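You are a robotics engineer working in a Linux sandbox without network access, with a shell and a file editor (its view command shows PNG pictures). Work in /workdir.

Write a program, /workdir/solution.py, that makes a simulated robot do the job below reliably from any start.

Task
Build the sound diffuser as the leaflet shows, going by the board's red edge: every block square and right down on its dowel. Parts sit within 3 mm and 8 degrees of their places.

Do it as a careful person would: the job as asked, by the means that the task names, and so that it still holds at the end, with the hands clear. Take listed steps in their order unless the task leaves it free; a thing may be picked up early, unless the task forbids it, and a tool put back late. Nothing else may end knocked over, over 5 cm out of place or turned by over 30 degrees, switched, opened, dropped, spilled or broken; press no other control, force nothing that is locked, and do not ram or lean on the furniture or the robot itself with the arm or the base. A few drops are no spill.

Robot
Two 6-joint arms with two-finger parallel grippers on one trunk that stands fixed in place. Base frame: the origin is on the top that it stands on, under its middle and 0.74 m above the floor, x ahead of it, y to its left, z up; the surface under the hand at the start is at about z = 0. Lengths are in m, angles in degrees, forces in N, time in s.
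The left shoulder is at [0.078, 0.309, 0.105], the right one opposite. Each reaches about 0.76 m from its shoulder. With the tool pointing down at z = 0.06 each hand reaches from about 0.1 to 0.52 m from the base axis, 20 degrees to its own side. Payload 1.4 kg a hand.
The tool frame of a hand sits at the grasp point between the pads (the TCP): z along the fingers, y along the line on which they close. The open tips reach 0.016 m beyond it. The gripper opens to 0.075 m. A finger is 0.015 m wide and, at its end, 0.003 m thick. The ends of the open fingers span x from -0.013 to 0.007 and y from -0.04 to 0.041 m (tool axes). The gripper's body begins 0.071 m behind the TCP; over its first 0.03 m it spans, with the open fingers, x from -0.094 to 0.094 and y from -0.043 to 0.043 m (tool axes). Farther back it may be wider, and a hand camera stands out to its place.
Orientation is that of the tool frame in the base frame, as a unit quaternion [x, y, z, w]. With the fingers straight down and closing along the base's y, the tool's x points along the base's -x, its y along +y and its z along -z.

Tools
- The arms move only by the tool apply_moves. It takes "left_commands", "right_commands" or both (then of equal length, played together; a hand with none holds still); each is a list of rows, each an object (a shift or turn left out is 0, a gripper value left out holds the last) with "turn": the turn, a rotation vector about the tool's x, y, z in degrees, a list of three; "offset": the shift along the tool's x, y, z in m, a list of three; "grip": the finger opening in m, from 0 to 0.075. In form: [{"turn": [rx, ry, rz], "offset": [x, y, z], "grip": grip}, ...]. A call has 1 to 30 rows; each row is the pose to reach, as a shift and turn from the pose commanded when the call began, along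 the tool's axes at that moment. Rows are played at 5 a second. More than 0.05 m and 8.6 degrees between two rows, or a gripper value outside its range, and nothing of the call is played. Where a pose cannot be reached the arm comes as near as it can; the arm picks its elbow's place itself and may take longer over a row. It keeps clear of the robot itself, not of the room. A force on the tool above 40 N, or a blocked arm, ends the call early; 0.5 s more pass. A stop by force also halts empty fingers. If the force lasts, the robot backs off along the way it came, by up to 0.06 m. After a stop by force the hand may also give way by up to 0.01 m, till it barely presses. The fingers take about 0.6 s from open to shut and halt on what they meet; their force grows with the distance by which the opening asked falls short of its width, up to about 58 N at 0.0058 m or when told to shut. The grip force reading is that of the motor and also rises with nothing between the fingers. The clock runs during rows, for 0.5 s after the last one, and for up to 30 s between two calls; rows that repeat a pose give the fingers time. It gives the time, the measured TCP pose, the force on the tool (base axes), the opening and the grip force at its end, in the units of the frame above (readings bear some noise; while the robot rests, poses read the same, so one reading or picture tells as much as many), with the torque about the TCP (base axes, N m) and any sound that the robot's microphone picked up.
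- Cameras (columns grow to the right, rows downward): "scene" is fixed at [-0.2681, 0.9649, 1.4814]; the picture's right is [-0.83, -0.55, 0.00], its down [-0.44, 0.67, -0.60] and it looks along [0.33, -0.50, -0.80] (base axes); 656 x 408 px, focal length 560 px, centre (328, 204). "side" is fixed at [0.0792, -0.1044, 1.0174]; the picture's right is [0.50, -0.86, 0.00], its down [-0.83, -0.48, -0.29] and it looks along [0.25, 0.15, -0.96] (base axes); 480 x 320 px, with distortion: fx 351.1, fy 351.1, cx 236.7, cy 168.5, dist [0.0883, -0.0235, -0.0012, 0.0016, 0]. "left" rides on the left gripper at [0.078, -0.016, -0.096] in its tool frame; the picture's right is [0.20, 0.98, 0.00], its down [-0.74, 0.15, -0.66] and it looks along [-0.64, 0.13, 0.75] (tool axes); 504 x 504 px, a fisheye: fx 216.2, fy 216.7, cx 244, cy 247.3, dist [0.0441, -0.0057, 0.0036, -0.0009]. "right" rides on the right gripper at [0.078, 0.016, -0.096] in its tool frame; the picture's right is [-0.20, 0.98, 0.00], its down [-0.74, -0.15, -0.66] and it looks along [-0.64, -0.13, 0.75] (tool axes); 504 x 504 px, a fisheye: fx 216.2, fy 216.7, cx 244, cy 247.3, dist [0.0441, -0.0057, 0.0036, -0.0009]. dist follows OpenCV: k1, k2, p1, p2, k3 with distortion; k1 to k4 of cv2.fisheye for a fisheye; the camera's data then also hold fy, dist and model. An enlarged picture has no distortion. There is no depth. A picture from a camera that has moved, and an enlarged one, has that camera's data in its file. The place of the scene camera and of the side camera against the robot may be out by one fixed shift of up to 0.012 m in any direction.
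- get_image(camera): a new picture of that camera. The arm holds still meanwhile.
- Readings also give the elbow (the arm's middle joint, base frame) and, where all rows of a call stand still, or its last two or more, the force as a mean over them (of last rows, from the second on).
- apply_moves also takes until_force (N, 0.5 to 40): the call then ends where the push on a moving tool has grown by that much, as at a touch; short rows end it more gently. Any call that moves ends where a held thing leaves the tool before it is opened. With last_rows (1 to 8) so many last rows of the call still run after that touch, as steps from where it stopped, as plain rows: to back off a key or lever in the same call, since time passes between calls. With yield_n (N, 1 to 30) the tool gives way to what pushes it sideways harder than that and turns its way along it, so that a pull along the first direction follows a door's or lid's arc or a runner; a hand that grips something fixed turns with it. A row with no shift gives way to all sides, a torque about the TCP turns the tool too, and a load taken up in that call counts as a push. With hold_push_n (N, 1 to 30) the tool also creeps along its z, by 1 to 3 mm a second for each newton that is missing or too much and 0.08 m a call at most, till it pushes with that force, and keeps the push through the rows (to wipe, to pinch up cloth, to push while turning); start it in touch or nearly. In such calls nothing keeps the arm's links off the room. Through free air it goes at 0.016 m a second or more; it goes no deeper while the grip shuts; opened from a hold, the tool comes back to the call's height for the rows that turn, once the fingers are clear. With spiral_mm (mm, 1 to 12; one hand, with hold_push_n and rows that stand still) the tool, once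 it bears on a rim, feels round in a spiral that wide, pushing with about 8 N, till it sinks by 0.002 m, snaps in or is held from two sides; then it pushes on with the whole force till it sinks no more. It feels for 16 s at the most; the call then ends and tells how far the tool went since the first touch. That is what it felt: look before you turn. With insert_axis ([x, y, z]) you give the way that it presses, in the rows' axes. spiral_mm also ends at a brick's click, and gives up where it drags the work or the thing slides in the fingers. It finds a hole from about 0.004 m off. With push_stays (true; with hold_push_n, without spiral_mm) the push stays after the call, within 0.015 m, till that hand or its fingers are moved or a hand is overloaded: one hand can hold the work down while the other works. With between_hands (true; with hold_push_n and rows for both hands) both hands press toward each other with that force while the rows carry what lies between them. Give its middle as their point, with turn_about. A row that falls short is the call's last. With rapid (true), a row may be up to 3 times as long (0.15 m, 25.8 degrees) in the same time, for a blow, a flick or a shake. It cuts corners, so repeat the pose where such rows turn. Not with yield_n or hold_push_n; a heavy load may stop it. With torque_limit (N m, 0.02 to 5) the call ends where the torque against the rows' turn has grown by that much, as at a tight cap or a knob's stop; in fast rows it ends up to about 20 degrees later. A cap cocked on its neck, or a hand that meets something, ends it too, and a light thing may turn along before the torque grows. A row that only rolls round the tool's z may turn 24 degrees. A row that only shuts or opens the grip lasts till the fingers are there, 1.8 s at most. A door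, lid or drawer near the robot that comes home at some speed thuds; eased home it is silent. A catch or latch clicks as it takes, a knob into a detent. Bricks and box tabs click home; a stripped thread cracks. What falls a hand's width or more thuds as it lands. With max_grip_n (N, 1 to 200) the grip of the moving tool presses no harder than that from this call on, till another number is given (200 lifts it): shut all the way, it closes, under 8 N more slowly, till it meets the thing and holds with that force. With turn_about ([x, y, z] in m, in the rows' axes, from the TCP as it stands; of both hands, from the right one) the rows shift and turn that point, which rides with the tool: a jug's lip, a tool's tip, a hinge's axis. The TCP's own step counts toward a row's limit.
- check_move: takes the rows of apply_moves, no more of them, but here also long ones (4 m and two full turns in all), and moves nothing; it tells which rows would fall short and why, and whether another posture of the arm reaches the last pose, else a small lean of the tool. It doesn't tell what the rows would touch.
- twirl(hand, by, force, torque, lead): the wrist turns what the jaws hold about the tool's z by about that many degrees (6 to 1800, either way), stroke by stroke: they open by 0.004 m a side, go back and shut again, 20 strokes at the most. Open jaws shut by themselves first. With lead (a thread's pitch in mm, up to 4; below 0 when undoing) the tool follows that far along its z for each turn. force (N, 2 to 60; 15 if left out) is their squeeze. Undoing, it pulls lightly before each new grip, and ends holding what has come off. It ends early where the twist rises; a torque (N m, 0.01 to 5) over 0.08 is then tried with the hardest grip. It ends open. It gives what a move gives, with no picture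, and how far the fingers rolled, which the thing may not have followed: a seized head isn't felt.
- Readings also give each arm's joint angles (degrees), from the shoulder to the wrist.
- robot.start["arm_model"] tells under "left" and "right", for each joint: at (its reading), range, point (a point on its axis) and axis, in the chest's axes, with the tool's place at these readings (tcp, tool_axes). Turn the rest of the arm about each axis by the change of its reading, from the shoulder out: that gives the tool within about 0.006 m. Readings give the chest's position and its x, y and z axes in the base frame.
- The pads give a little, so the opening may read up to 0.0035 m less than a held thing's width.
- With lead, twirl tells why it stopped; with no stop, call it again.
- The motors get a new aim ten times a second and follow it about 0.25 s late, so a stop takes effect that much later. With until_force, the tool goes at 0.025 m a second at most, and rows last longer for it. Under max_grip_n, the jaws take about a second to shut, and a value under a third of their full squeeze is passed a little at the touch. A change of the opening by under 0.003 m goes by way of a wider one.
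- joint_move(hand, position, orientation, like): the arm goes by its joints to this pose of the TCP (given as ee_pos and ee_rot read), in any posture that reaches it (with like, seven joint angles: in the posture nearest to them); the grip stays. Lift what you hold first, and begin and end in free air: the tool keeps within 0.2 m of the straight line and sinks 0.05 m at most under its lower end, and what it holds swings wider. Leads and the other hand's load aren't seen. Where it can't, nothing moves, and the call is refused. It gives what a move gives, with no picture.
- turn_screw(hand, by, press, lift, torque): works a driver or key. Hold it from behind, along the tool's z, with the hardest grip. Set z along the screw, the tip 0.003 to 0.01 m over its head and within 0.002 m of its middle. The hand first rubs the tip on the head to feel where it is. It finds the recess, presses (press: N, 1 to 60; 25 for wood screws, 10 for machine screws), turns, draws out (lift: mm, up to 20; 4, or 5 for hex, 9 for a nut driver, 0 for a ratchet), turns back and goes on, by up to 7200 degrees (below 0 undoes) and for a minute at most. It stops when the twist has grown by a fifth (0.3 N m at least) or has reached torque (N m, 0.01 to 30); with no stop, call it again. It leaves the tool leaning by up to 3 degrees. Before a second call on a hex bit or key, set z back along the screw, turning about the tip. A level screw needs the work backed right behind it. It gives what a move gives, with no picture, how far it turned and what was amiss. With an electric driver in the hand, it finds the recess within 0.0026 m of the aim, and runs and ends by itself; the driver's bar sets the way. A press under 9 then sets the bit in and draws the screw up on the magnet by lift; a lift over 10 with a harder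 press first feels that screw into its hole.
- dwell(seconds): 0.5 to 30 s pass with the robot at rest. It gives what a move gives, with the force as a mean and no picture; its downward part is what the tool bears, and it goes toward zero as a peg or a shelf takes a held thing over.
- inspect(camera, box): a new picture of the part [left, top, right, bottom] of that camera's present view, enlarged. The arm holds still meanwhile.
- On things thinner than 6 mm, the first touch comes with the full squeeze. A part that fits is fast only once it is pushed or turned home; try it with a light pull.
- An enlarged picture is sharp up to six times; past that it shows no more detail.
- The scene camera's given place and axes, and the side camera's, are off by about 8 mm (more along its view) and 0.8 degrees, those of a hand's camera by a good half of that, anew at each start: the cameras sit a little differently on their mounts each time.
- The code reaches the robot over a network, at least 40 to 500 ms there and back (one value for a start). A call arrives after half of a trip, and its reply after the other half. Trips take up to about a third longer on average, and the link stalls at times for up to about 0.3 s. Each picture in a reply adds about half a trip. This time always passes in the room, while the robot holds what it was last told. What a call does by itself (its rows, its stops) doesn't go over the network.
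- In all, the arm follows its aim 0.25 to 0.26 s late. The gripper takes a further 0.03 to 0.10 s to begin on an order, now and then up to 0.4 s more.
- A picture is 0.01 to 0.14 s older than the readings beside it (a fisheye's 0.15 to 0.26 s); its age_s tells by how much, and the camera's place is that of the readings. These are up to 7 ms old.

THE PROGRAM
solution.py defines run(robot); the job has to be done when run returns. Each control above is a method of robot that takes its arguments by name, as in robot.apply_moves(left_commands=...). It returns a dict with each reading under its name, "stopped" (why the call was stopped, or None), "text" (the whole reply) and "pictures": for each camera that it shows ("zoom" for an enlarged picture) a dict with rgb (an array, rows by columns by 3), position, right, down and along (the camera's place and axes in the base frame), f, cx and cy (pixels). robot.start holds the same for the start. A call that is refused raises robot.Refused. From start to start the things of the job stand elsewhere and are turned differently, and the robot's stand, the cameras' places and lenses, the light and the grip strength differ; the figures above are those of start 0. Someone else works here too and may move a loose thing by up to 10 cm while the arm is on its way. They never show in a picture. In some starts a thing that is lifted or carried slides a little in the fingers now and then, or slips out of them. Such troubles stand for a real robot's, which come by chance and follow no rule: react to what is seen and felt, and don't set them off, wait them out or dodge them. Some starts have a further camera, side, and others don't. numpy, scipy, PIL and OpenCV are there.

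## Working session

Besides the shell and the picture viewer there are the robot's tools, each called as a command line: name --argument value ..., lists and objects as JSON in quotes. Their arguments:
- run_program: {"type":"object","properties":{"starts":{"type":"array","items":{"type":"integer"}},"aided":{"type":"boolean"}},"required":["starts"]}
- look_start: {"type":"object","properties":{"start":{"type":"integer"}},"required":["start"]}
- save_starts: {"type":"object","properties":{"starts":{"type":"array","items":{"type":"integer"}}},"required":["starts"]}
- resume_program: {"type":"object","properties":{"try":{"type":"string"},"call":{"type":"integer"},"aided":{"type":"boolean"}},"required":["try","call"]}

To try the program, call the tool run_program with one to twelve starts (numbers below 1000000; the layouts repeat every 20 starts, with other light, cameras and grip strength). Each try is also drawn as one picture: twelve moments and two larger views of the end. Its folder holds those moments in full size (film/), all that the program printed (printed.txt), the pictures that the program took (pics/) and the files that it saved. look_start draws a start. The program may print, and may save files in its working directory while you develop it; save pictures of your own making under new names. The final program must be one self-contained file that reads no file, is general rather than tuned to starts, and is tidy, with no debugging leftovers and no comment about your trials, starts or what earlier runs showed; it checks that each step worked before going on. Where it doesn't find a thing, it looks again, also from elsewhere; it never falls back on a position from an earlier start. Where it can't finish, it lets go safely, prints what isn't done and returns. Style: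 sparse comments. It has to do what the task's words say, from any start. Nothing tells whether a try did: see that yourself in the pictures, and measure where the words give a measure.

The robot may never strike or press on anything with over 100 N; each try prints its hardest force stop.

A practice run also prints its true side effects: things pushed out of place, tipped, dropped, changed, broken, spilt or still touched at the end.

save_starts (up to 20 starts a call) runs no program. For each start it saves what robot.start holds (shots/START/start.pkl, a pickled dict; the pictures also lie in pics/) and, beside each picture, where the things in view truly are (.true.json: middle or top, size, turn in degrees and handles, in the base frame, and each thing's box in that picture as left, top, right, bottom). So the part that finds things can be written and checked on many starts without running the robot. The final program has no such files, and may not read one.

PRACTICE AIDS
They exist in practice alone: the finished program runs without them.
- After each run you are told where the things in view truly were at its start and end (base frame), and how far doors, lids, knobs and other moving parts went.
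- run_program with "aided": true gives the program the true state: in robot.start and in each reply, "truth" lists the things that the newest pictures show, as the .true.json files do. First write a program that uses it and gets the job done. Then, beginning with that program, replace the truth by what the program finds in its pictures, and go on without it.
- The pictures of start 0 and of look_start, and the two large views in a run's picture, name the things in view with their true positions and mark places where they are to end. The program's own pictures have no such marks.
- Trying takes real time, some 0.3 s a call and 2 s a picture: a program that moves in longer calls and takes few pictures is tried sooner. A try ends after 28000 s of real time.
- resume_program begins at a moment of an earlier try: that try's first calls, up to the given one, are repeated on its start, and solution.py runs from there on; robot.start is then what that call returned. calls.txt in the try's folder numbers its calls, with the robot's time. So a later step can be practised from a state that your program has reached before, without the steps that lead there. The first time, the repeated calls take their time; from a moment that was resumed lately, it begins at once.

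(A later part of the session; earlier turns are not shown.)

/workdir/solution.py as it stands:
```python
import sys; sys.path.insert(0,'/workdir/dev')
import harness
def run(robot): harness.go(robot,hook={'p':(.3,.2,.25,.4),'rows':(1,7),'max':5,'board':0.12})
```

```bash
cd /workdir; cat src/5_job.py
```

```text
# ---------------------------------------------------------------- choosing moves

APPROACH = 0.032
HOVER = 0.028
RELEASE = 0.05
TILTS = np.array([-24, -19, -11, -2, 6, 14, 20, 25, 30, 38]) * DEG
# Tilts of the hand at which a block is taken, and by how much it is then tipped over.
TIPS = np.array([(-42, 90), (-38, 90), (48, -90), (52, -90)]) * DEG
QUARTERS = np.arange(4) * np.pi / 2
# Shifts at which a block is offered to its dowel, one after another.
PROBES = np.array([(0, 0), (-1.8, 0), (1.8, 0), (0, 1.8), (0, -1.8), (-3.2, 0), (3.2, 0)]) * 1e-3
SPOTS = grid((0.15, -0.34), (0.46, 0.65), 0.02, 0.002).reshape(-1, 3)

# The pads' depth under the upper face, their shift toward an end, the open fingers' play, and how good all that is.
Grip = namedtuple("Grip", "depth shift play worth")
SEATING_GRIPS = [Grip(0.022, 0, 0.018, 1.0), Grip(0.011, 0, 0.018, 0.8), Grip(0.011, 0, 0.01, 0.5)]
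ANY_GRIPS = [Grip(depth, shift, play, worth - 0.1 * abs(shift)) for shift in (0, -1, 1)
             for depth, play, worth in ((0.014, 0.018, 1.0), (0.007, 0.016, 0.7), (0.002, 0.009, 0.4))]
# The block sits in the tool's frame at hold; goal is its pose at the end, on cell or, with none, on the table.
Move = namedtuple("Move", "merit arm block side tilt grip hold goal cell")


def touching(cell, other):
    return np.abs(np.subtract(cell, other)).max() == 1


def alike(A, B):
    return norm((A - B)[:3, 3]) < 0.02 and abs(wrap(heading_of(A) - heading_of(B))) < 30 * DEG


def hold_for(block, side, tilt, grip):
    """A block's pose in the frame of a hand that grips it from above."""
    S = block.resting_frame() @ rot_z(side)
    length, _, height = block.half @ np.abs(S)
    point = (grip.shift * min(length - 0.008, 0.03), 0, max(height - grip.depth, 0.004))
    return pose(p=PAD) @ inv(pose(S) @ tool_pose(point, 0, tilt))


def opening_for(move):
    return grip_width(move.block, move.hold) + move.grip.play


def can_carry(move, things):
    start, end = (raised(T, 0.021) @ inv(move.hold) for T in (move.block.T, move.goal))
    return move.arm.route(move.arm.joints_for(start), end, things, SIDE, Box(move.hold, move.block.half)) is not None


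def set_down(kind, R, spot):
    """A block, turned about as R says, as it would rest on a spot."""
    block = Block(kind, pose(R))
    S = block.resting_frame()
    block.T = pose(rot_z(yaw_of(R @ S)) @ S.T, spot + [0, 0, np.abs(S[:, 2]) @ block.half])
    return block


def both(merit, other):
    return 0.9 * min(merit, other) + 0.1 * merit * other


def by_merit(moves):
    return sorted(moves, key=lambda move: -move.merit)


def best_move(moves, least):
    return max((move for move in moves if move and move.merit > least), key=lambda move: move.merit, default=None)


class Planner(Scene):
    def __init__(self, robot):
        super().__init__(robot)
        self.missed_grasps, self.missed_seats = [], []

    def seat(self, cell, yaw):
        """The pose of a block on this cell, square to the board and nearest to the yaw."""
        middle = apply(self.board, CELLS[cell] + [0, 0, HEIGHTS[self.plan[cell]] / 2])
        return pose(rot_z(yaw + wrap(yaw_of(self.board) - yaw, np.pi / 2)), middle)

    def rim(self, cell):
        """How high above the board the things round a cell reach."""
        return max([DOWEL] + [HEIGHTS[block.kind] for other, block in self.placed().items() if touching(cell, other)])

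    @staticmethod
    def merit(arm, T, opening, rise, things):
        """How good a tool pose and the straight way up from it are: up to 1, and below 0 if they won't do."""
        ends = []
        for dz in (0, rise):
            ends.append(arm.joints_for(raised(T, dz)))
            if joint_margin(ends[-1]) < 3 * DEG:
                return -1.0
        gap = arm.clearances(np.linspace(*ends, 4), opening, things).min()
        askew = abs(wrap(heading_of(T) - arm.bearing(T[:3, 3]))) / np.pi
        ease = 1 - 0.3 * askew - 0.25 * np.tanh(2 * abs(tilt_of(T) - 20 * DEG))
        return min(min(map(joint_margin, ends)) / (14 * DEG), gap / 0.004, 1) * ease

    def grasps(self, block, things, tilts=TILTS, grips=ANY_GRIPS):
        """The grasps on a block that will do, as moves with no goal."""
        neighbours = [thing for thing in things if isinstance(thing, Block) and thing.distance(block.middle) < 0.15]
        found = []
        for arm, tilt, side, grip in itertools.product(self.arms, tilts, QUARTERS, grips):
            move = Move(0, arm, block, side, tilt, grip, hold_for(block, side, tilt, grip), None, None)
            T, opening = block.T @ inv(move.hold), opening_for(move)
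            merit = self.merit(arm, T, opening, grip.depth + 0.04, things) if opening < WIDE_OPEN else 0
            if merit > 0:
                eye = (raised(T, grip.depth + APPROACH) @ arm.mount)[:3, 3]
                hidden = np.any([box.entry(eye, block.lattice() - eye, 0) < 1 for box in neighbours], 0).mean()
                misses = sum(other is arm and alike(T, missed) for other, missed in self.missed_grasps)
                found.append(move._replace(merit=merit * grip.worth * (1 - 0.5 * hidden) * 0.6 ** misses))
        return found

    def seatings(self, kind, things):
        """For each arm, tilt and grip, the best way to set a block of this kind on a cell: (merit, tool pose, cell)."""
        strays = [thing for thing in things if thing in self.loose()]
        ways, later = {}, {}
        cells = [cell for cell in self.open_cells() if self.plan[cell] == kind]
        for cell in cells:
            block = Block(kind, self.seat(cell, 0))
            if any(stray.gap([Box(block.T, (*block.half[:2], 0.3))]) < 0.001 for stray in strays):
                continue
            ways[cell] = []
            for arm, tilt, grip, side in itertools.product(self.arms, TILTS, SEATING_GRIPS, QUARTERS):
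                T = block.T @ inv(hold_for(block, side, tilt, grip))
                merit = self.merit(arm, raised(T, -0.001), RELEASE + 0.004, self.rim(cell) + 0.012, things)
                ways[cell] += [(merit, (arm, tilt, grip), T)] * int(merit > 0)
            crowd = things + [Block(kind, self.seat(other, 0)) for other in cells if touching(cell, other)]
            later[cell] = max([self.merit(how[0], T, RELEASE + 0.004, HEIGHTS[kind] + 0.011, crowd) + 0.01 * merit
                               for merit, how, T in sorted(ways[cell], key=lambda way: -way[0])[:18]], default=1)
        best = {}
        for cell in ways:
            # A cell waits for a neighbour that would be hard to reach over it.
            waits = any(touching(cell, other) and later[other] < min(later[cell], 0.4) for other in ways)
            for merit, how, T in ways[cell]:
                merit *= (0.15 if waits else 1) * 0.6 ** self.missed_seats.count((*how[:2], cell))
                if merit > best.get(how, (0,))[0]:
                    best[how] = (merit, T, cell)
        return best

    def to_cell(self, block, seatings, things):
        moves = []
        for move in self.grasps(block, things, grips=SEATING_GRIPS) if block.upright() else ():
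            if (move.arm, move.tilt, move.grip) in seatings:
                merit, T, cell = seatings[move.arm, move.tilt, move.grip]
                moves.append(move._replace(merit=both(merit, move.merit), goal=T @ move.hold, cell=cell))
        return best_move(moves, 0)

    def free_spots(self, things, near, count):
        """Bare places on the table or a tray, roomy and near the given point."""
        room = np.min([thing.distance(SPOTS + [0, 0, 0.005]) + 0.012 * (thing is self.clutter) for thing in things], 0)
        worth = np.where(room > 0.046, np.minimum(room, 0.08) - 0.15 * norm((SPOTS - near)[:, :2]), -np.inf)
        spots = []
        while len(spots) < count and np.isfinite(worth.max()):
            spots.append(SPOTS[worth.argmax()])
            worth[norm(SPOTS - spots[-1]) < 0.05] = -np.inf
        return spots

    def to_spots(self, move, tip, spots, things):
        """Ways to put a gripped block down, tipped over by that angle, best first."""
        pick = move.block.T @ inv(move.hold)
        R = pick[:3, :3] @ rot_y(-tip) @ move.hold[:3, :3]
        moves = []
        for spot, turn in itertools.product(spots, np.arange(-100, 101, 25) * DEG):
            there = set_down(move.block.kind, rot_z(move.arm.bearing(spot) + turn - heading_of(pick)) @ R, spot)
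            merit = self.merit(move.arm, there.T @ inv(move.hold), opening_for(move), 0.05, things)
            if merit > 0 and there.gap(things) > 0.001:
                moves.append(move._replace(merit=both(merit, move.merit), goal=there.T))
        return moves

    def easiest_grasp(self, block, things):
        return best_move(self.grasps(block, things, TILTS[5:], ANY_GRIPS[:1]), 0)

    def to_upright(self, block, spots, things):
        """The best move that tips a block a quarter turn nearer to upright."""
        moves = []
        for tilt, tip in TIPS:
            grasps = [move for move in self.grasps(block, things, [tilt])
                      if (block.T @ inv(move.hold))[2, :3] @ rot_y(-tip) @ move.hold[:3, 2] > block.T[2, 2] + 0.3]
            for move in by_merit(grasps)[:3]:
                moves += self.to_spots(move, tip, spots, things)
        return self.with_sequel(moves, things, lambda after: self.easiest_grasp(after, things))

    def to_better_place(self, block, spots, things, next_move):
        """The best move that puts a block down where the next move is a good one."""
        grasps = {(move.arm, move.side, move.tilt > 0): move for move in by_merit(self.grasps(block, things))[::-1]}
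        moves = [move for grasp in grasps.values() for move in self.to_spots(grasp, 0, spots, things)]
        return self.with_sequel(moves, things, next_move)

    @staticmethod
    def with_sequel(moves, things, next_move):
        """The best of these moves, each rated together with the move that would follow it."""
        best, tried = None, []
        for move in by_merit(moves):
            if len(tried) > 60 or (best and best.merit > min(move.merit, 0.65 - 0.015 * len(tried))):
                break
            if all(np.abs(move.goal - goal).max() > 0.25 or norm((move.goal - goal)[:3, 3]) > 0.01 for goal in tried):
                tried.append(move.goal)
                after = can_carry(move, things) and next_move(Block(move.block.kind, move.goal))
                best = best_move([best, after and move._replace(merit=min(move.merit, after.merit - 0.1))], 0)
        return best

    def choose(self):
        """The next move: fallen blocks are set upright first, then the shortest kind goes on."""
        kind = min(self.plan[cell] for cell in self.open_cells())
        astray = [block for block in self.loose() if not block.upright() or block.gap([self.board_box(0.3)]) < 0]
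        due = sorted((block for block in self.loose() if block.kind == kind and block not in astray),
                     key=lambda block: block.middle[1])
        seatings = self.seatings(kind, self.obstacles())

        @functools.cache
        def direct(block):
            things = self.obstacles(block)
            if not block.upright():
                return self.to_upright(block, self.free_spots(things, block.middle, 6), things)
            if block.kind == kind:
                return self.to_cell(block, self.seatings(kind, things) if block in astray else seatings, things)
            return None

        @functools.cache
        def by_a_spot(block):
            things = self.obstacles(block)
            spots = self.free_spots(things, np.array([0.25, 0.0, 0]), 6)
            if not block.upright():
                return self.to_better_place(block, spots + self.free_spots(things, block.middle, 4), things,
                                            lambda after: self.to_upright(after, [after.middle * [1, 1, 0]], things))
            if block.kind == kind and block not in astray:
                return self.to_better_place(block, spots, things, lambda after: self.to_cell(after, seatings, things))
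            return aside(block)

        @functools.cache
        def aside(block, wanted=None):
            things, elbow_room = self.obstacles(block), [Post(wanted.middle, 0.09, 0.1)] if wanted else []
            spots = self.free_spots(self.obstacles() + elbow_room, block.middle, 6)
            return self.to_better_place(block, spots, things, lambda after: self.easiest_grasp(after, things))

        @functools.cache
        def freeing(block):
            """The best move that takes a neighbour out of the way."""
            def ease(without=None):
                things = [thing for thing in self.obstacles(block) if thing is not without]
                return max((move.merit for move in self.grasps(block, things)), default=0)

            now = ease()
            return best_move([aside(other, block) for other in self.loose()
                              if other is not block and block.gap([other]) < 0.08 and ease(other) > now + 0.15], 0)

        for blocks, least in itertools.product((astray, due), (0.45, 0.28, 0.13, 0)):
            for way, block in itertools.product((direct, by_a_spot, freeing)[:2 if least > 0.4 else 3], blocks):
                if best_move([way(block)], least):
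                    return way(block)
        raise Trouble(f"no {NAMES[kind]} block can be {'reached' if due or astray else 'found'}")


# ---------------------------------------------------------------- doing them

class Job(Planner):
    def __init__(self, robot):
        super().__init__(robot)
        self.lost_at = []

    def pick(self, move):
        arm, block = move.arm, move.block
        self.use(arm)
        arm.travel(raised(block.T @ inv(move.hold), move.grip.depth + APPROACH), self.obstacles(), opening_for(move))
        view = arm.look()
        if not self.sight_block(view, block):
            self.blocks.remove(block)
            self.lost_at.append(block.middle)
            raise Trouble("a block is not where it was")
        gone = self.forget_absent([view], 0.25)
        if gone:
            self.lost_at += [other.middle for other in gone]
            raise Trouble("a block beside it has been moved")
        if self.find_hole([view], block):
            raise Trouble("a block is the other way round")
        T = block.T @ inv(move.hold)
        arm.settle(raised(T, move.grip.depth + 0.016), PAD, move.grip.play / 5)
        arm.move(T, step=0.007)
        if arm.T[2, 3] > T[2, 3] + 0.007:
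            raise Trouble("the fingers met something")
        arm.settle(T, PAD, 0.0015, 2)
        hold = inv(arm.T) @ block.T
        arm.grip(0.0)
        print("    gripped", arm.opening, (to_twist(inv(T) @ arm.T) * MM_DEG).round(1))  # DBG
        if abs(arm.opening - grip_width(block, move.hold) + 0.0012) > 0.0015:
            arm.grip(opening_for(move))
            raise Trouble("the grip missed")
        # The pads square the block and centre it; only its place and turn in their plane remain.
        arm.load, arm.hold = block, from_twist(to_twist(hold @ inv(move.hold)) * [1, 0, 1, 0, 1, 0]) @ move.hold
        hemmed = [other.top() - block.bottom() for other in self.resting() if block.gap([other]) < 0.008]
        if arm.rise(max([0.014] + hemmed) + 0.006) or not arm.holds():
            raise Trouble("the block did not come up")

    def sight(self, arm):
        if not arm.holds():
            raise Trouble("the block slipped out")
        view = arm.look()
        if not self.sight_board(view):
            raise Trouble("the board is not where it was")
        if not self.sight_load(view):
            raise Trouble("the block is not seen in the fingers")

    def place(self, move):
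        arm, block, cell = move.arm, move.block, move.cell
        foot, rim, yaw = np.array([0, 0, -block.half[2]]), self.rim(cell), yaw_of(move.goal)

        def above(height, shift=(0, 0)):
            return pose(p=rot_z(heading_of(arm.T)) @ [*shift, height]) @ self.seat(cell, yaw) @ inv(arm.hold)

        def offset():
            return apply(arm.T @ arm.hold, foot) - apply(self.board, CELLS[cell])

        def show(label):  # DBG
            print("    %-8s" % label, (offset() * 1e3).round(1), (to_twist(inv(self.seat(cell, yaw)) @ arm.T @ arm.hold)[3:] / DEG).round(1), arm.force)  # DBG

        def lower(force):
            """Between the neighbours, down to the dowel's top."""
            arm.settle(above(rim + 0.004), apply(arm.hold, foot), 0.0015)
            show("rim")  # DBG
            arm.feel(above(DOWEL + 0.005), 0.005, force)
            show("between")  # DBG
            self.sight(arm)
            return offset()[2] < DOWEL + 0.009

        def thread(shift, force):
            arm.settle(above(DOWEL + 0.004, shift), apply(arm.hold, foot), 0.001)
            show("dowel")  # DBG
            if arm.feel(above(-0.004, shift), 0.0035, force) and offset()[2] < 0.007 and arm.holds():
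                show("touch")  # DBG
                arm.line(above(-0.004, shift), step=0.003, free=False)
            show("home")  # DBG
            if not arm.holds():
                raise Trouble("the block slipped out")
            return offset()[2] < 0.003

        for attempt in range(5):
            if attempt and offset()[2] < rim + 0.01:
                arm.rise(rim + 0.015 - offset()[2])
            hover = arm.within_reach(above(rim + HOVER))
            if hover is None:
                raise Trouble("the block cannot be set on as it is held")
            arm.travel(arm.model(hover), self.obstacles())
            self.sight(arm)
            show("hover")  # DBG
            if self.merit(arm, above(0), RELEASE, rim + 0.005, self.obstacles()) < -0.3:
                raise Trouble("the block cannot be set on as it is held")
            force = 7 + 4 * attempt
            if norm(offset()[:2]) > 0.03 or not lower(force):
                continue
            if any(thread(shift, force) for shift in PROBES[:1 + 2 * attempt]):
                break
        else:
            self.missed_seats += [(arm, move.tilt, cell)] * 2
            raise Trouble("the block would not go on its dowel")
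        arm.grip(RELEASE)
        arm.load = None
        self.count_as_placed(block, cell, self.seat(cell, yaw))
        arm.rise(move.grip.depth + 0.025)
        view = arm.look()
        if not self.sight_board(view, block) or not self.check_seat(view, block):
            raise Trouble("a block does not sit right")

    def count_as_placed(self, block, cell, T):
        block.cell, block.T, block.on_board = cell, T, inv(self.board) @ T

    def check_seat(self, view, block):
        """Whether a block sits square and right down; if not, it counts as loose again."""
        fit = fit_block([view], block.kind, block.T, spread((0.7, 0.7, 3), (0.3, 0.3, 5)), self.resting(block), (8, 4, 2))
        seat = self.seat(block.cell, yaw_of(fit.T))
        off = to_twist(inv(seat) @ fit.T)
        print("    placed %.2f/%d" % (fit.support, fit.count), (off * MM_DEG).round(1))  # DBG
        if fit.support < 0.6:
            self.blocks.remove(block)
            self.lost_at.append(block.middle)
            return False
        if norm(off[:3]) > 0.0035 or abs(off[5]) > 5 * DEG:
            block.cell, block.T = None, fit.T
            return False
        self.count_as_placed(block, block.cell, seat @ from_twist(off * [0.5, 0.5, 0, 0, 0, 1]))
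        return True

    def put_down(self, move):
        arm, block = move.arm, move.block
        arm.travel(raised(move.goal, 0.022) @ inv(arm.hold), self.obstacles())
        if not arm.holds():
            raise Trouble("the block slipped out")
        self.sight_load(arm.look())
        for force in (8, 14):
            arm.feel(raised(move.goal, -0.006) @ inv(arm.hold), 0.0035, force)
            if (arm.T @ arm.hold - move.goal)[2, 3] < 0.004:
                break
        print("    down", ((arm.T @ arm.hold - move.goal)[:3, 3] * 1e3).round(1), arm.force)  # DBG
        block.T = pose(move.goal[:3, :3], (arm.T @ arm.hold)[:3, 3] + [0, 0, 0.001])
        arm.grip(opening_for(move))
        arm.load = None
        arm.rise(block.top() + 0.025 - apply(arm.T, PAD)[2])

    def perform(self, move):
        T = move.block.T @ inv(move.hold)  # DBG
        print(move.arm.hand, NAMES[move.block.kind], move.block.middle.round(3), round(heading_of(T) / DEG), round(tilt_of(T) / DEG), move.cell or move.goal[:3, 3].round(3), round(heading_of(move.goal @ inv(move.hold)) / DEG), round(tilt_of(move.goal @ inv(move.hold)) / DEG), "merit %.2f friction %.1f call" % (move.merit, move.arm.friction), move.arm.robot.n)  # DBG
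        try:
            self.pick(move)
        except Trouble:
            self.missed_grasps.append((move.arm, move.block.T @ inv(move.hold)))
            raise
        if move.cell:
            self.place(move)
        else:
            self.put_down(move)

    def let_go(self):
        """Takes the working hand up and, if it holds a block, puts that down on a free place."""
        arm = self.active
        if arm.load and not arm.holds():
            self.blocks.remove(arm.load)
            self.lost_at.append(arm.T[:3, 3])
            arm.load = None
        if not arm.load and arm.opening < 0.045:
            arm.grip(0.05)
        arm.rise(max(0.03, 0.16 - arm.T[2, 3]))
        if arm.load:
            arm.load.T, things = arm.T @ arm.hold, self.obstacles()
            held = Move(1.0, arm, arm.load, None, None, ANY_GRIPS[0], arm.hold, None, None)
            move = best_move(self.to_spots(held, 0, self.free_spots(things, arm.T[:3, 3], 10), things), 0)
            if not move:
                raise Trouble("there is no place to put the block down")
            self.put_down(move)

    def inspect_board(self, turns=(-25, 25)):
        """Looks the board over and checks each block on it in the view that shows it best."""
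        views = [view for view in self.look_round(self.board[:3, 3], turns) if self.sight_board(view)]
        if not views:
            raise Trouble("the board was not found again")
        for block, cell in itertools.product(self.loose(), self.open_cells()):
            seat = self.seat(cell, yaw_of(block.T))
            off = to_twist(inv(seat) @ block.T)
            if block.kind == self.plan[cell] and norm(off[:3]) < 0.005 and norm(off[3:]) < 6 * DEG:
                self.count_as_placed(block, cell, seat)
        for block in list(self.placed().values()):
            others = self.resting(block)
            counts = [len(unhidden(view, box_marks(view, block.T, block.half, block.kind), others, 0.002)) for view in views]
            if max(counts) >= 25:
                self.check_seat(views[np.argmax(counts)], block)

    def recover(self):
        self.let_go()
        points = [p * [1, 1, 0] for p in self.lost_at[::-1]] or [self.active.T[:3, 3] * [1, 1, 0]]
        if not self.missing():
            points += [block.middle for block in self.forget_absent(self.look_round(points[0]))]
        if self.board_box(1).distance(points[0]) < 0.05:
            for view in self.look_round(self.board[:3, 3], (0,)):
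                self.sight_board(view)
        around = [points[0] + 0.14 * rot_z(a)[:, 0] for a in QUARTERS]
        self.search(points + around + [np.array([0.3, y, 0]) for y in np.arange(0.6, -0.4, -0.18)])
        if self.board_box(1).distance(points[0]) < 0.05:
            self.inspect_board()
        self.lost_at = []

    def step(self, after_trouble):
        """Does the next thing and tells whether the diffuser stands finished."""
        if not self.clutter:
            self.survey()
        elif after_trouble or self.lost_at:
            self.recover()
        if self.open_cells():
            self.perform(self.choose())
            if len(self.placed()) >= LIMIT: return True  # DBG
            return False
        self.inspect_board()
        return not self.open_cells()

    def build(self):
        in_a_row = 0
        for _ in range(90):
            try:
                if self.step(in_a_row > 0):
                    return
                in_a_row = 0
            except FAILURES:
                print("  TROUBLE", repr(__import__("sys").exc_info()[1]), "call", self.arms[0].robot.n)  # DBG
                if not isinstance(__import__("sys").exc_info()[1], Trouble): print("CRASH", __import__("traceback").format_exc())  # DBG
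                in_a_row += 1
                if in_a_row > (6 if self.clutter else 2):
                    raise
        raise Trouble("too much went wrong")

    def finish(self):
        for _ in range(3):
            try:
                if self.clutter and self.open_cells():
                    self.let_go()
                if self.active:
                    self.park(self.active)
                return
            except FAILURES as failure:
                print(f"The hand is not clear yet: {failure}.")


def run(robot):
    job = Job(robot)
    try:
        job.build()
    except FAILURES as failure:
        print(f"Not done: {failure}. Dowels without their block (column, row from the red edge): {job.open_cells()}")
    job.finish()
```

```bash
cd /workdir; cat src/4_scene.py
```

```text
# ---------------------------------------------------------------- what stands where

RINGS = {"left": (70, 35, -5, -45), "right": (-10, 25, 60)}
PARKED = {"left": 50 * DEG, "right": -15 * DEG}
ROBOT = [Post(np.zeros(2), 0.05, 1.0)] + [Post(shoulder, 0.062, 0.15) for shoulder in SHOULDERS.values()]
UNSEEN = Box(pose(p=(0.6, 0, 0)), (0.45, 1.0, 0.115))


class Scene:
    """Finds the board, the leaflet and the blocks with the hands' cameras and keeps track of them."""

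    def __init__(self, robot):
        self.arms = [Arm(robot, hand) for hand in SHOULDERS]
        self.board = self.plan = self.leaflet = self.clutter = self.active = None
        self.blocks = []
        robot.job = self  # DBG

    def board_box(self, top=BOARD_TOP):
        return Box(raised(self.board, top / 2), (*BOARD_HALF, top / 2))

    def placed(self):
        return {block.cell: block for block in self.blocks if block.cell}

    def open_cells(self):
        return [cell for cell in CELLS if cell not in self.placed()]

    def resting(self, without=None):
        return [block for block in self.blocks if block not in (without, *(arm.load for arm in self.arms))]

    def loose(self):
        return [block for block in self.resting() if not block.cell]

    def missing(self):
        have = [block.kind for block in self.blocks]
        return [kind for kind in range(4) if list(self.plan.values()).count(kind) > have.count(kind)]

    def obstacles(self, without=None):
        things = ROBOT + [self.leaflet] * bool(self.leaflet)
        if not self.clutter:
            return things + [UNSEEN]
        dowels = [Post(apply(self.board, CELLS[cell]), DOWEL_RADIUS, BOARD_TOP + DOWEL) for cell in self.open_cells()]
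        return things + [self.board_box(), self.clutter] + dowels + self.resting(without)

    def park(self, arm):
        arm.travel(arm.outward(PARKED[arm.hand], 0.2, 0.23, 28 * DEG), self.obstacles())

    def use(self, arm):
        if self.active not in (None, arm):
            self.park(self.active)
        self.active = arm

    def view_from(self, arm, T):
        self.use(arm)
        arm.travel(T, self.obstacles())
        return arm.look()

    def is_clear(self, arm, T, gap=0.025):
        q = arm.joints_for(T)
        return (joint_margin(q) > 4 * DEG
                and arm.clearances([q], arm.opening, self.obstacles(), arm.carried())[0] > gap)

    def vantage(self, arm, point, turn):
        """A pose from which the hand's camera looks down on the point, if there is one."""
        heading = arm.bearing(point) + turn
        for back, z, tilt in itertools.product((0.07, 0.12, 0.02, 0.18, 0.25), (0.19, 0.23, 0.27), (26, 34, 42)):
            T = tool_pose(np.r_[point[:2] - back * rot_z(heading)[:2, 0], z], heading, tilt * DEG)
            if self.is_clear(arm, T):
                return T
        return None

    def look_round(self, point, turns=(-30, 30)):
        arm = next((arm for arm in self.arms if arm.load), None) or min(
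            self.arms, key=lambda arm: norm(point - SHOULDERS[arm.hand]) - 0.08 * (arm is self.active))
        vantages = (self.vantage(arm, point, turn * DEG) for turn in turns)
        return [self.view_from(arm, T) for T in vantages if T is not None]

    # The first look round

    def raise_hands(self):
        for arm in self.arms:
            if arm.T[2, 3] < 0.155:
                arm.move(tool_pose(np.r_[arm.T[:2, 3], 0.175], heading_of(arm.T), 14 * DEG), grip=WIDE_OPEN)

    def survey(self):
        self.raise_hands()
        self.park(self.arms[0])
        self.blocks, views = [], []
        for arm in self.arms[::-1]:
            ring = [self.view_from(arm, arm.outward(b * DEG, 0.2, 0.23, 28 * DEG)) for b in RINGS[arm.hand]]
            if not arm.find_fingers(ring):
                ring += [self.view_from(arm, arm.outward(b * DEG, 0.24, 0.19, 18 * DEG)) for b in RINGS[arm.hand]]
                arm.find_fingers(ring)
            views += ring
        for view in views:
            view.arm.locate(view)
        page, H = self.read_leaflet(views)
        self.leaflet = leaflet_box(page, H)
        views += self.find_board(views)
        for arm in self.arms:
            views += [self.view_from(arm, T) for T in self.board_vantages(arm)]
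        self.calibrate(views)
        page.arm.locate(page)
        self.leaflet = leaflet_box(page, H)
        hints = self.take_stock(views)
        self.search(hints + [np.array([0.35, y, 0]) for y in (0.5, 0.65, -0.15, -0.3)])
        self.clutter = Cloud(clutter(views, self.blocks, self.board_box(), (0.08, -0.42), (0.52, 0.72)))

    def read_leaflet(self, views):
        for arm in self.arms:
            sheets = [(box, view) for view in views if view.arm is arm for box in sheet_boxes(view)]
            spots = [((r - l) * (b - t), v.eye + 0.4 * v.rays(((l + r) / 2, (t + b) / 2))) for (l, t, r, b), v in sheets]
            bearing = arm.bearing(max((spot for spot in spots if spot[1][0] > 0.35), key=lambda spot: spot[0],
                                      default=(0, np.array([0.5, 0, 0])))[1])
            for turn, radius in ((0, 0.24), (-12, 0.2), (12, 0.26), (-30, 0.24), (30, 0.24)):
                T = arm.outward(np.clip(bearing + turn * DEG, -1, 1), radius, 0.25, 50 * DEG)
                for l, t, r, b in sheet_boxes(self.view_from(arm, T)):
                    page = arm.zoom((max(l - 8, 0), max(t - 8, 0), min(r + 8, 503), min(b + 8, 503)))
                    self.plan, H = read_plan(page)
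                    if self.plan:
                        print("  plan", ["".join("KOGW"[self.plan[i, j]] for i in range(6)) for j in (2, 1, 0)])  # DBG
                        return page, H
        raise Trouble("the leaflet's plan could not be read")

    @staticmethod
    def sight_bare_board(view):
        score, T = find_bare_board(view)
        fit = fit_bare_board(view, T, spread(15, 4), (14, 8, 4, 2)) if score > 0.3 else None
        return fit if fit and fit.support > 0.94 and fit.count > 50 else None

    def find_board(self, views):
        more = []
        others = [(arm, arm.outward(b * DEG, 0.27, 0.26, 30 * DEG)) for arm in self.arms for b in (-50, -20, 15, 50)]
        while True:
            fits = [fit for fit in map(self.sight_bare_board, more[-1:] or views) if fit]
            if fits:
                self.board = levelled(max(fits, key=lambda fit: fit.count).T)
                return more
            if not others:
                raise Trouble("the board was not found")
            more.append(self.view_from(*others.pop(0)))

    def board_vantages(self, arm, count=6):
        """Postures as unlike each other as can be, all with the board in view."""
        rng = np.random.default_rng(0)
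        top = apply(self.board, grid(-BOARD_HALF, BOARD_HALF + 0.01, 0.055, BOARD_TOP).reshape(-1, 3))
        options = []
        for tried in range(6000):
            T = arm.outward(*rng.uniform((-1.5, 0.15, 0.17, 0.14), (1.5, 0.5, 0.3, 0.73)))
            T[:3, :3] = rot_z(rng.uniform(-0.9, 0.9)) @ T[:3, :3]
            rays = unit(apply(inv(T @ arm.mount), top))
            if (((rays[:, 2] > 0.5) & (rays[:, 1] < -0.12)).mean() > 0.85 and T[0, 3] > 0.14
                    and norm(T[:3, 3] - self.board[:3, 3]) < 0.33 + 0.1 * (tried > 4000) and self.is_clear(arm, T, 0.03)):
                options.append(T)
            if len(options) >= (80 if tried < 3000 else 20):
                break
        if not options:
            return []
        joints = np.array([arm.joints_for(T) for T in options])
        chosen = [0]
        for _ in range(count):
            chosen.append(norm(joints[:, None] - joints[chosen]).min(1).argmax())
        return [options[i] for i in sorted(set(chosen[1:]), key=lambda i: joints[i, 0])]

    def calibrate(self, views):
        """Learns each arm's errors and each camera's colour cast from the views of the bare board."""
        cells = np.array(list(CELLS.values()))
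        for rough in (True, False):
            near = [view for view in views
                    if view.shows(apply(self.board, cells)).mean() > 0.6 and norm(view.eye - self.board[:3, 3]) < 0.56]
            fits = [self.sight_bare_board(view) if rough else fit_bare_board(view, self.board, spread(5, 1.5), (6, 3, 2))
                    for view in near]
            sightings = [(view, inv(view.T) @ fit.T, fit.cov) for view, fit in zip(near, fits) if fit and fit.support > 0.85]
            if len(sightings) < 4:
                raise Trouble("the board was not seen well enough")
            self.board, residuals = calibrate(self.arms, sightings, self.board)
            print("  calibration", "".join(v.arm.hand[0] for v, _, _ in sightings), residuals.max().round(1))  # DBG
            for arm in self.arms:
                wood = [sample(view.smooth, view.to_pixels(apply(seen, cells + [0.02, 0.02, 0])))
                        for view, seen, _ in sightings if view.arm is arm]
                if wood:
                    colour = np.median(np.vstack(wood), 0)
                    arm.balance = arm.balance * np.exp([0.15, 0, -0.34]) * colour[1] / colour
            for view in views:
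                view.arm.locate(view)
                view.set_balance(view.arm.balance)

    # Finding blocks

    def take_stock(self, views):
        """Adds missing blocks that stand in the views, and gives the places that are worth a closer look."""
        judge, found = Judge(views, self.resting()), []
        for kind in self.missing() if views else ():
            for place in standing_candidates(views, kind, (0.08, -0.5), (0.64, 0.82)):
                judge.views = nearest_views(views, np.r_[place, HEIGHTS[kind]], (), 4)
                if (judge.views and all(post.distance(np.r_[place, 0]) > 0.03 for post in ROBOT)
                        and all(box.distance(np.r_[place, 0.01]) > 0.005 for box in [self.board_box()] + self.resting())):
                    found.append((*judge.standing(kind, np.r_[place, HEIGHTS[kind] / 2 + 0.003], 0.015), kind))
        hints = []
        for score, fit, kind in sorted(found, key=lambda f: -f[0]):
            block = Block(kind, levelled(fit.T, fit.T[2, 3]))
            if score > 0.28 and block.gap(self.resting()) > -0.005:
                if score > 0.47 and fit.support > 0.68 and kind in self.missing():
                    self.blocks.append(block)
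                else:
                    hints.append(block.middle * [1, 1, 0])
        print("  stock", len(self.blocks), self.missing(), len(hints))  # DBG
        return hints

    def search(self, points):
        """Looks round each of these points in turn while blocks are missing."""
        looked = []
        for point in points:
            if not self.missing():
                return
            if any(norm(point - other) < 0.09 for other in looked):
                continue
            looked.append(point)
            views, known = self.look_round(point, (-50, 0, 50)), list(self.blocks)
            if len(views) < 3:
                views += self.look_round(point, (25, -25))
            self.forget_absent(views)
            self.take_stock(views)
            for kind in self.missing() if len(views) > 1 else ():
                while kind in self.missing() and self.add_fallen(views, kind, point):
                    pass
            for block in self.blocks:
                if block not in known:
                    block.doubt = -0.5 * block.upright()
                    self.find_hole(views, block)

    def add_fallen(self, views, kind, point):
        score, fit = Judge(views, self.resting() + [self.board_box(BOARD_TOP - 0.003)]).anyhow(kind, point, 0.16)
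        print("  fallen", NAMES[kind], round(score, 2), fit and (round(float(fit.support), 2), fit.count, fit.T[:3, 3].round(3), fit.T[:3, 2].round(2)))  # DBG
        if score < 0.45 or fit.support < 0.7:
            return False
        block = Block(kind, fit.T if fit.T[2, 2] > 0 else fit.T @ pose(rot_x(np.pi)))
        if block.gap(self.resting() + ROBOT) < -0.007:
            return False
        self.blocks.append(block)
        return True

    def find_hole(self, views, block):
        """Turns a stray block's frame over if its hole shows at the other end, and tells whether it did."""
        if block.doubt is None:
            return False
        block.doubt = 0.6 * block.doubt + hole_at_top(views, block, self.resting(block))
        print("    doubt", round(block.doubt, 2))  # DBG
        if block.doubt <= 0:
            return False
        block.T, block.doubt = block.T @ pose(rot_x(np.pi)), -block.doubt
        return True

    def forget_absent(self, views, within=0.4):
        """Strikes off the loose blocks that the views should show and do not."""
        gone = []
        for block in self.loose():
            fits = {view: fit_block([view], block.kind, block.T, spread(2.5, (1, 1, 3)), self.resting(block))
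                    for view in views if norm(view.eye - block.middle) < within}
            clear = [view for view, fit in fits.items() if fit.count > 30]
            if clear and not (any(fits[view].support > 0.68 for view in clear)
                              or any(self.sight_block(view, block) for view in clear)):
                print("  absent", NAMES[block.kind], block.middle.round(3))  # DBG
                gone.append(block)
        self.blocks = [block for block in self.blocks if block not in gone]
        return gone

    # Close looks

    def assembly_marks(self, view, T, without=None):
        blocks = [Block(b.kind, T @ b.on_board) for b in self.placed().values() if b is not without]
        others = self.loose() + [without] * bool(without)
        if view.arm.load:
            others.append(Block(view.arm.load.kind, view.T @ inv(view.arm.mount) @ view.arm.hold))
        marks = [unhidden(view, board_marks(view, T, self.open_cells()), blocks + others)]
        for block in blocks:
            marks.append(unhidden(view, box_marks(view, block.T, block.half, block.kind, feet=False),
                                  [b for b in blocks + others if b is not block]))
        return np.vstack(marks)

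    def sight_board(self, view, without=None):
        """Finds the board, also if it was moved, and corrects the arm by it; tells whether it was seen."""
        def fit_from(T, mm, deg, reaches):
            cov = carry_spread(inv(T) @ view.T, CAMERA_SPREAD) + spread((mm, mm, 0), (0, 0, deg))
            return Fit([view], lambda v, P: self.assembly_marks(v, P, without), T, cov, reaches)

        fit = fit_from(self.board, 1.5, 0.6, (6, 3, 2))
        print("    board %.2f/%d" % (fit.support, fit.count), (fit.twist * MM_DEG).round(1))  # DBG
        if fit.support < 0.75 and fit.count:
            moved = moved_poses(view, self.board, self.assembly_marks(view, self.board, without))
            fit = max([fit] + [fit_from(T, 5, 3, (10, 5, 3, 2)) for T in moved], key=lambda f: f.support * (f.count > 50))
            print("    board again %.2f/%d" % (fit.support, fit.count), (to_twist(inv(self.board) @ fit.T) * MM_DEG).round(1))  # DBG
        if fit.support < 0.65 or fit.count < 25:
            return False
        self.board = levelled(fit.T)
        for block in self.placed().values():
            block.T = self.board @ block.on_board
        view.arm.drift = self.board @ inv(fit.T) @ view.arm.drift
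        view.T = self.board @ inv(fit.T) @ view.T
        return True

    def sight_load(self, view):
        """Finds how the block sits in the fingers, also if it slid; tells whether it was seen."""
        arm, kind, others = view.arm, view.arm.load.kind, self.resting()
        tool, judge = view.T @ inv(arm.mount), Judge([view], others)

        def fit_from(T, mm, deg, reaches):
            cov = carry_spread(inv(T) @ tool @ pose(p=PAD), spread((mm, 0.8, mm), (0.4, deg, 0.4)))
            return judge.fit(kind, T, cov, reaches)

        def worth(fit):
            turn = norm(to_twist(inv(tool @ arm.hold) @ fit.T)[3:]) / DEG
            return fit.support + 0.7 * judge.scores(kind, fit.T[None])[0] - 0.007 * turn

        fit = fit_from(tool @ arm.hold, 1.2, 0.3, (5, 3, 2))
        print("    load %.2f/%d" % (fit.support, fit.count), (fit.twist * MM_DEG).round(1))  # DBG
        if fit.support < 0.85 or abs(fit.twist[3:]).max() > 0.7 * DEG or norm(fit.twist[:3]) > 0.003:
            shifts, ranked = Box(pose(p=PAD), (0.016, 0, 0.02)).lattice((17, 1, 21)), [(1, tool @ arm.hold)]
            for turn in range(-36, 37, 3):
                score, T = judge.best(kind, tool @ poses([rot_y(turn * DEG)], shifts) @ pose(p=-PAD) @ arm.hold)
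                ranked.append((score - 0.005 * abs(turn), T))
            slid = max((fit_from(T, 3, 3, reaches) for _, T in sorted(ranked, key=lambda r: -r[0])[:8]
                        for reaches in ((6, 3, 2), (3, 2))), key=worth)
            print("    load again %.2f/%d %.2f" % (slid.support, slid.count, worth(slid) - worth(fit)), (to_twist(inv(tool @ arm.hold) @ slid.T) * MM_DEG).round(1))  # DBG
            if worth(slid) > worth(fit) + 0.04:
                fit = slid
        if fit.support > 0.6:
            arm.hold = inv(tool) @ fit.T
        return fit.support > 0.6

    def sight_block(self, view, block):
        """Finds a loose block near where it was; tells whether it was seen."""
        judge = Judge([view], self.resting(block))
        turns = [rot_z(a * DEG) @ block.T[:3, :3] for a in range(-12, 13, 4)]
        score, T = judge.best(block.kind, poses(turns, Box(pose(p=block.middle), (0.01, 0.01, 0.002)).lattice((11, 11, 3))))
        lean = 0.4 if block.T[2, 2] > 0.9995 else 2
        fit = judge.fit(block.kind, T, spread(2, (lean, lean, 4)))
        print("    block %.2f %.2f/%d" % (score, fit.support, fit.count), ((fit.T - block.T)[:3, 3] * 1e3).round(1))  # DBG
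        if score + fit.support < 1.18:
            return False
        block.T = levelled(fit.T, fit.T[2, 3]) if fit.T[2, 2] > 0.9995 else fit.T
        return True
```

```bash
cd /workdir; cat dev/final.py dev/mk.sh dev/ed.py dev/chk.py; cat dev/harness.py; ls runs | tail -12
```

```text
import glob,re,subprocess
src=''.join(open(f).read() for f in sorted(glob.glob('/workdir/src/*.py')))
src='\n'.join(l for l in src.split('\n') if not l.rstrip().endswith('# DBG'))
src=re.sub(r'\n{4,}','\n\n\n',src)
src=re.sub(r'\n{3,}(?= )','\n\n',src)
open('/workdir/solution.py','w').write(src.rstrip()+'\n')
compile(src,'s','exec')
print(len(src.split('\n')),'lines; long:',[i+1 for i,l in enumerate(src.split('\n')) if len(l)>120])
#!/bin/bash
# usage: mk.sh "limit=2"
cd /workdir && python3 dev/build.py && cat > solution.py <<F
import sys; sys.path.insert(0,'/workdir/dev')
import harness
def run(robot): harness.go(robot,$1)
F
python3 -m pyflakes dev/sol.py 2>/dev/null || python3 -c "import sys;sys.path.insert(0,'/workdir/dev');import sol"
def sub(p,*pairs):
    p='/workdir/src/'+[f for f in __import__('os').listdir('/workdir/src') if f.startswith(str(p))][0];s=open(p).read()
    for a,b in zip(pairs[::2],pairs[1::2]):
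        if isinstance(a,tuple):
            assert s.count(a[0])==1,(s.count(a[0]),a[0]);i=s.index(a[0]);j=s.index(a[1],i+1) if a[1] else len(s);s=s[:i]+b+s[j:]
        else:
            assert s.count(a)==1,(s.count(a),a);s=s.replace(a,b)
    open(p,'w').write(s)
from st import *
PLAN={(c,r):'KOGW'.index(['KGOWKG','WKGKWO','OWKGOW'][r][c]) for c,r in CELLS}
for d in [x.split('/')[-1] for a in sys.argv[1:] for x in sorted(glob.glob('/workdir/runs/%s*'%a))]:
    L=LOG(d);res={};B=None;snd=[];fm=0
    for n,(k,a,r) in enumerate(L):
        t=r.get('text','')
        if 'sound' in t.lower() or 'thud' in t: snd.append((n,[l for l in t.split('\n') if 'sound' in l.lower() or 'thud' in l][0][:60]))
        for h in('left','right'):
            if h+'_force' in r: fm=max(fm,norm(np.array(r[h+'_force'])))
        tr=r.get('truth') or []
        for t in tr:
            if 'board' in t['name']: B=pose(rot_z(t['yaw']*DEG),np.array(t['centre'])*[1,1,0])
        for t in tr:
            if 'block' in t['name']:
                kind=NAMES.index(t['name'].split()[0]);p=apply(inv(B),t['centre'])-[0,0,HEIGHTS[kind]/2]
                c=min(CELLS,key=lambda c:norm(CELLS[c]-p))
                if norm(CELLS[c]-p)<.018: res[c]=(kind==PLAN[c],norm(CELLS[c]-p)*1e3,abs(wrap(t['yaw']*DEG-yaw_of(B),np.pi/2))/DEG)
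    v=np.array(list(res.values()));print(d,len(v),'kinds ok',v[:,0].all(),'max mm/deg',v[:,1:].max(0),'force',round(fm),snd[:5])
import pickle,time,traceback,numpy as np
from rec import loadlog
class Stop(BaseException): pass
class Rec:
    """logs calls; may replay a prefix from an earlier log"""
    def __init__(s,robot,prefix=None,write=True):
        s._r=robot;s._p=prefix or [];s.n=0;s.start=prefix[0][2] if prefix else robot.start
        s.Refused=robot.Refused if robot else type('Refused',(Exception,),{})
        s._f=open('log.pkl','wb') if write else None;s._dump(('start',{},s.start));s.last=s.start;s.t=0
    def __reduce__(s): return (dict,())
    def _dump(s,x):
        if s._f: pickle.dump(x,s._f);s._f.flush()
    def __getattr__(s,n):
        if n.startswith('_'): raise AttributeError(n)
        def f(**k):
            s.n+=1
            if s.n<len(s._p):
                m,a,r=s._p[s.n]
                if m!=n or set(x for x in a if 'commands' in x)!=set(x for x in k if 'commands' in x): raise Stop('replay differs at %d: %s vs %s'%(s.n,m,n))
            elif s._r is None: raise Stop('end of log')
            else:
                t0=time.time()
                try: r=getattr(s._r,n)(**k);r['real']=time.time()-t0
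                except s.Refused as e: r={'refused':str(e)}
            if n=='get_image' and 'job' in s.__dict__: r['state']=pickle.dumps(s.job)
            s._dump((n,k,r))
            if 'refused' in r: raise s.Refused(r['refused'])
            s.last=r;s.t=r.get('t',s.t);return r
        return f
def go(robot,limit=99,resume=None,hook=None,**over):
    import sol
    np.set_printoptions(suppress=True,linewidth=200)
    sol.LIMIT=limit;open('sol_used.txt','w').write(open(sol.__file__).read())
    for k,v in over.items(): setattr(sol,k,v)
    t0=time.time();c0=time.process_time()
    r=Rec(robot,loadlog('/workdir/runs/'+resume[0])[:resume[1]+1] if resume else None)
    import contextlib,sys,re
    if hook: __import__('hooks').install(hook,r)
    with open('dbg.txt','w',buffering=1) as f, contextlib.redirect_stdout(f):
        try: sol.run(r)
        except Exception: traceback.print_exc(file=sys.stdout);print('CRASH')
        except Stop as e: print('CRASH stop',e)
    L=open('dbg.txt').read().split('\n')
    print('\n'.join([l[:130] for l in L if re.search('TROUBLE|CRASH|Not done|not clear|HOOK',l) and 'on its way' not in l][:16]))
    print('placed',len(r.job.placed()))
    print('calls',r.n,'sim',r.t,'real',round(time.time()-t0),'cpu',round(time.process_time()-c0),'MB',__import__('resource').getrusage(0).ru_maxrss//1024)
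018_start64
018_start78
019_start60
019_start61
019_start62
019_start66
019_start67
020_start60
020_start61
020_start63
020_start65
020_start75
```

```bash
cd /workdir; python3 dev/final.py; python3 -m pyflakes solution.py; grep -n "LIMIT\|MM_DEG\|show(\|residuals\|robot\.n\b\|robot.job" solution.py; awk 'length>120{print FILENAME": "FNR": "$0}' solution.py
```

```text
1909 lines; long: [561, 1202, 1242, 1260, 1262, 1285, 1374, 1415, 1778, 1847]
1078:    def residuals(x):
1086:        result = least_squares(residuals, x, loss=loss, f_scale=2.5, max_nfev=15, ftol=1e-3)
1265:            self.board, residuals = calibrate(self.arms, sightings, self.board)
solution.py: 561:         weight = shown * (np.minimum(norm(run) / 20, 1) * np.where(tried[chosen, 2, :3] @ middle < -0.01, 0.5, 1))[:, None]
solution.py: 1202:             spots = [((r - l) * (b - t), v.eye + 0.4 * v.rays(((l + r) / 2, (t + b) / 2))) for (l, t, r, b), v in sheets]
solution.py: 1242:                     and norm(T[:3, 3] - self.board[:3, 3]) < 0.33 + 0.1 * (tried > 4000) and self.is_clear(arm, T, 0.03)):
solution.py: 1260:             fits = [self.sight_bare_board(view) if rough else fit_bare_board(view, self.board, spread(5, 1.5), (6, 3, 2))
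solution.py: 1262:             sightings = [(view, inv(view.T) @ fit.T, fit.cov) for view, fit in zip(near, fits) if fit and fit.support > 0.85]
solution.py: 1285:                         and all(box.distance(np.r_[place, 0.01]) > 0.005 for box in [self.board_box()] + self.resting())):
solution.py: 1374:             fit = max([fit] + [fit_from(T, 5, 3, (10, 5, 3, 2)) for T in moved], key=lambda f: f.support * (f.count > 50))
solution.py: 1415:         score, T = judge.best(block.kind, poses(turns, Box(pose(p=block.middle), (0.01, 0.01, 0.002)).lattice((11, 11, 3))))
solution.py: 1778:         fit = fit_block([view], block.kind, block.T, spread((0.7, 0.7, 3), (0.3, 0.3, 5)), self.resting(block), (8, 4, 2))
solution.py: 1847:             counts = [len(unhidden(view, box_marks(view, block.T, block.half, block.kind), others, 0.002)) for view in views]
python3.13: No module named pyflakes
```

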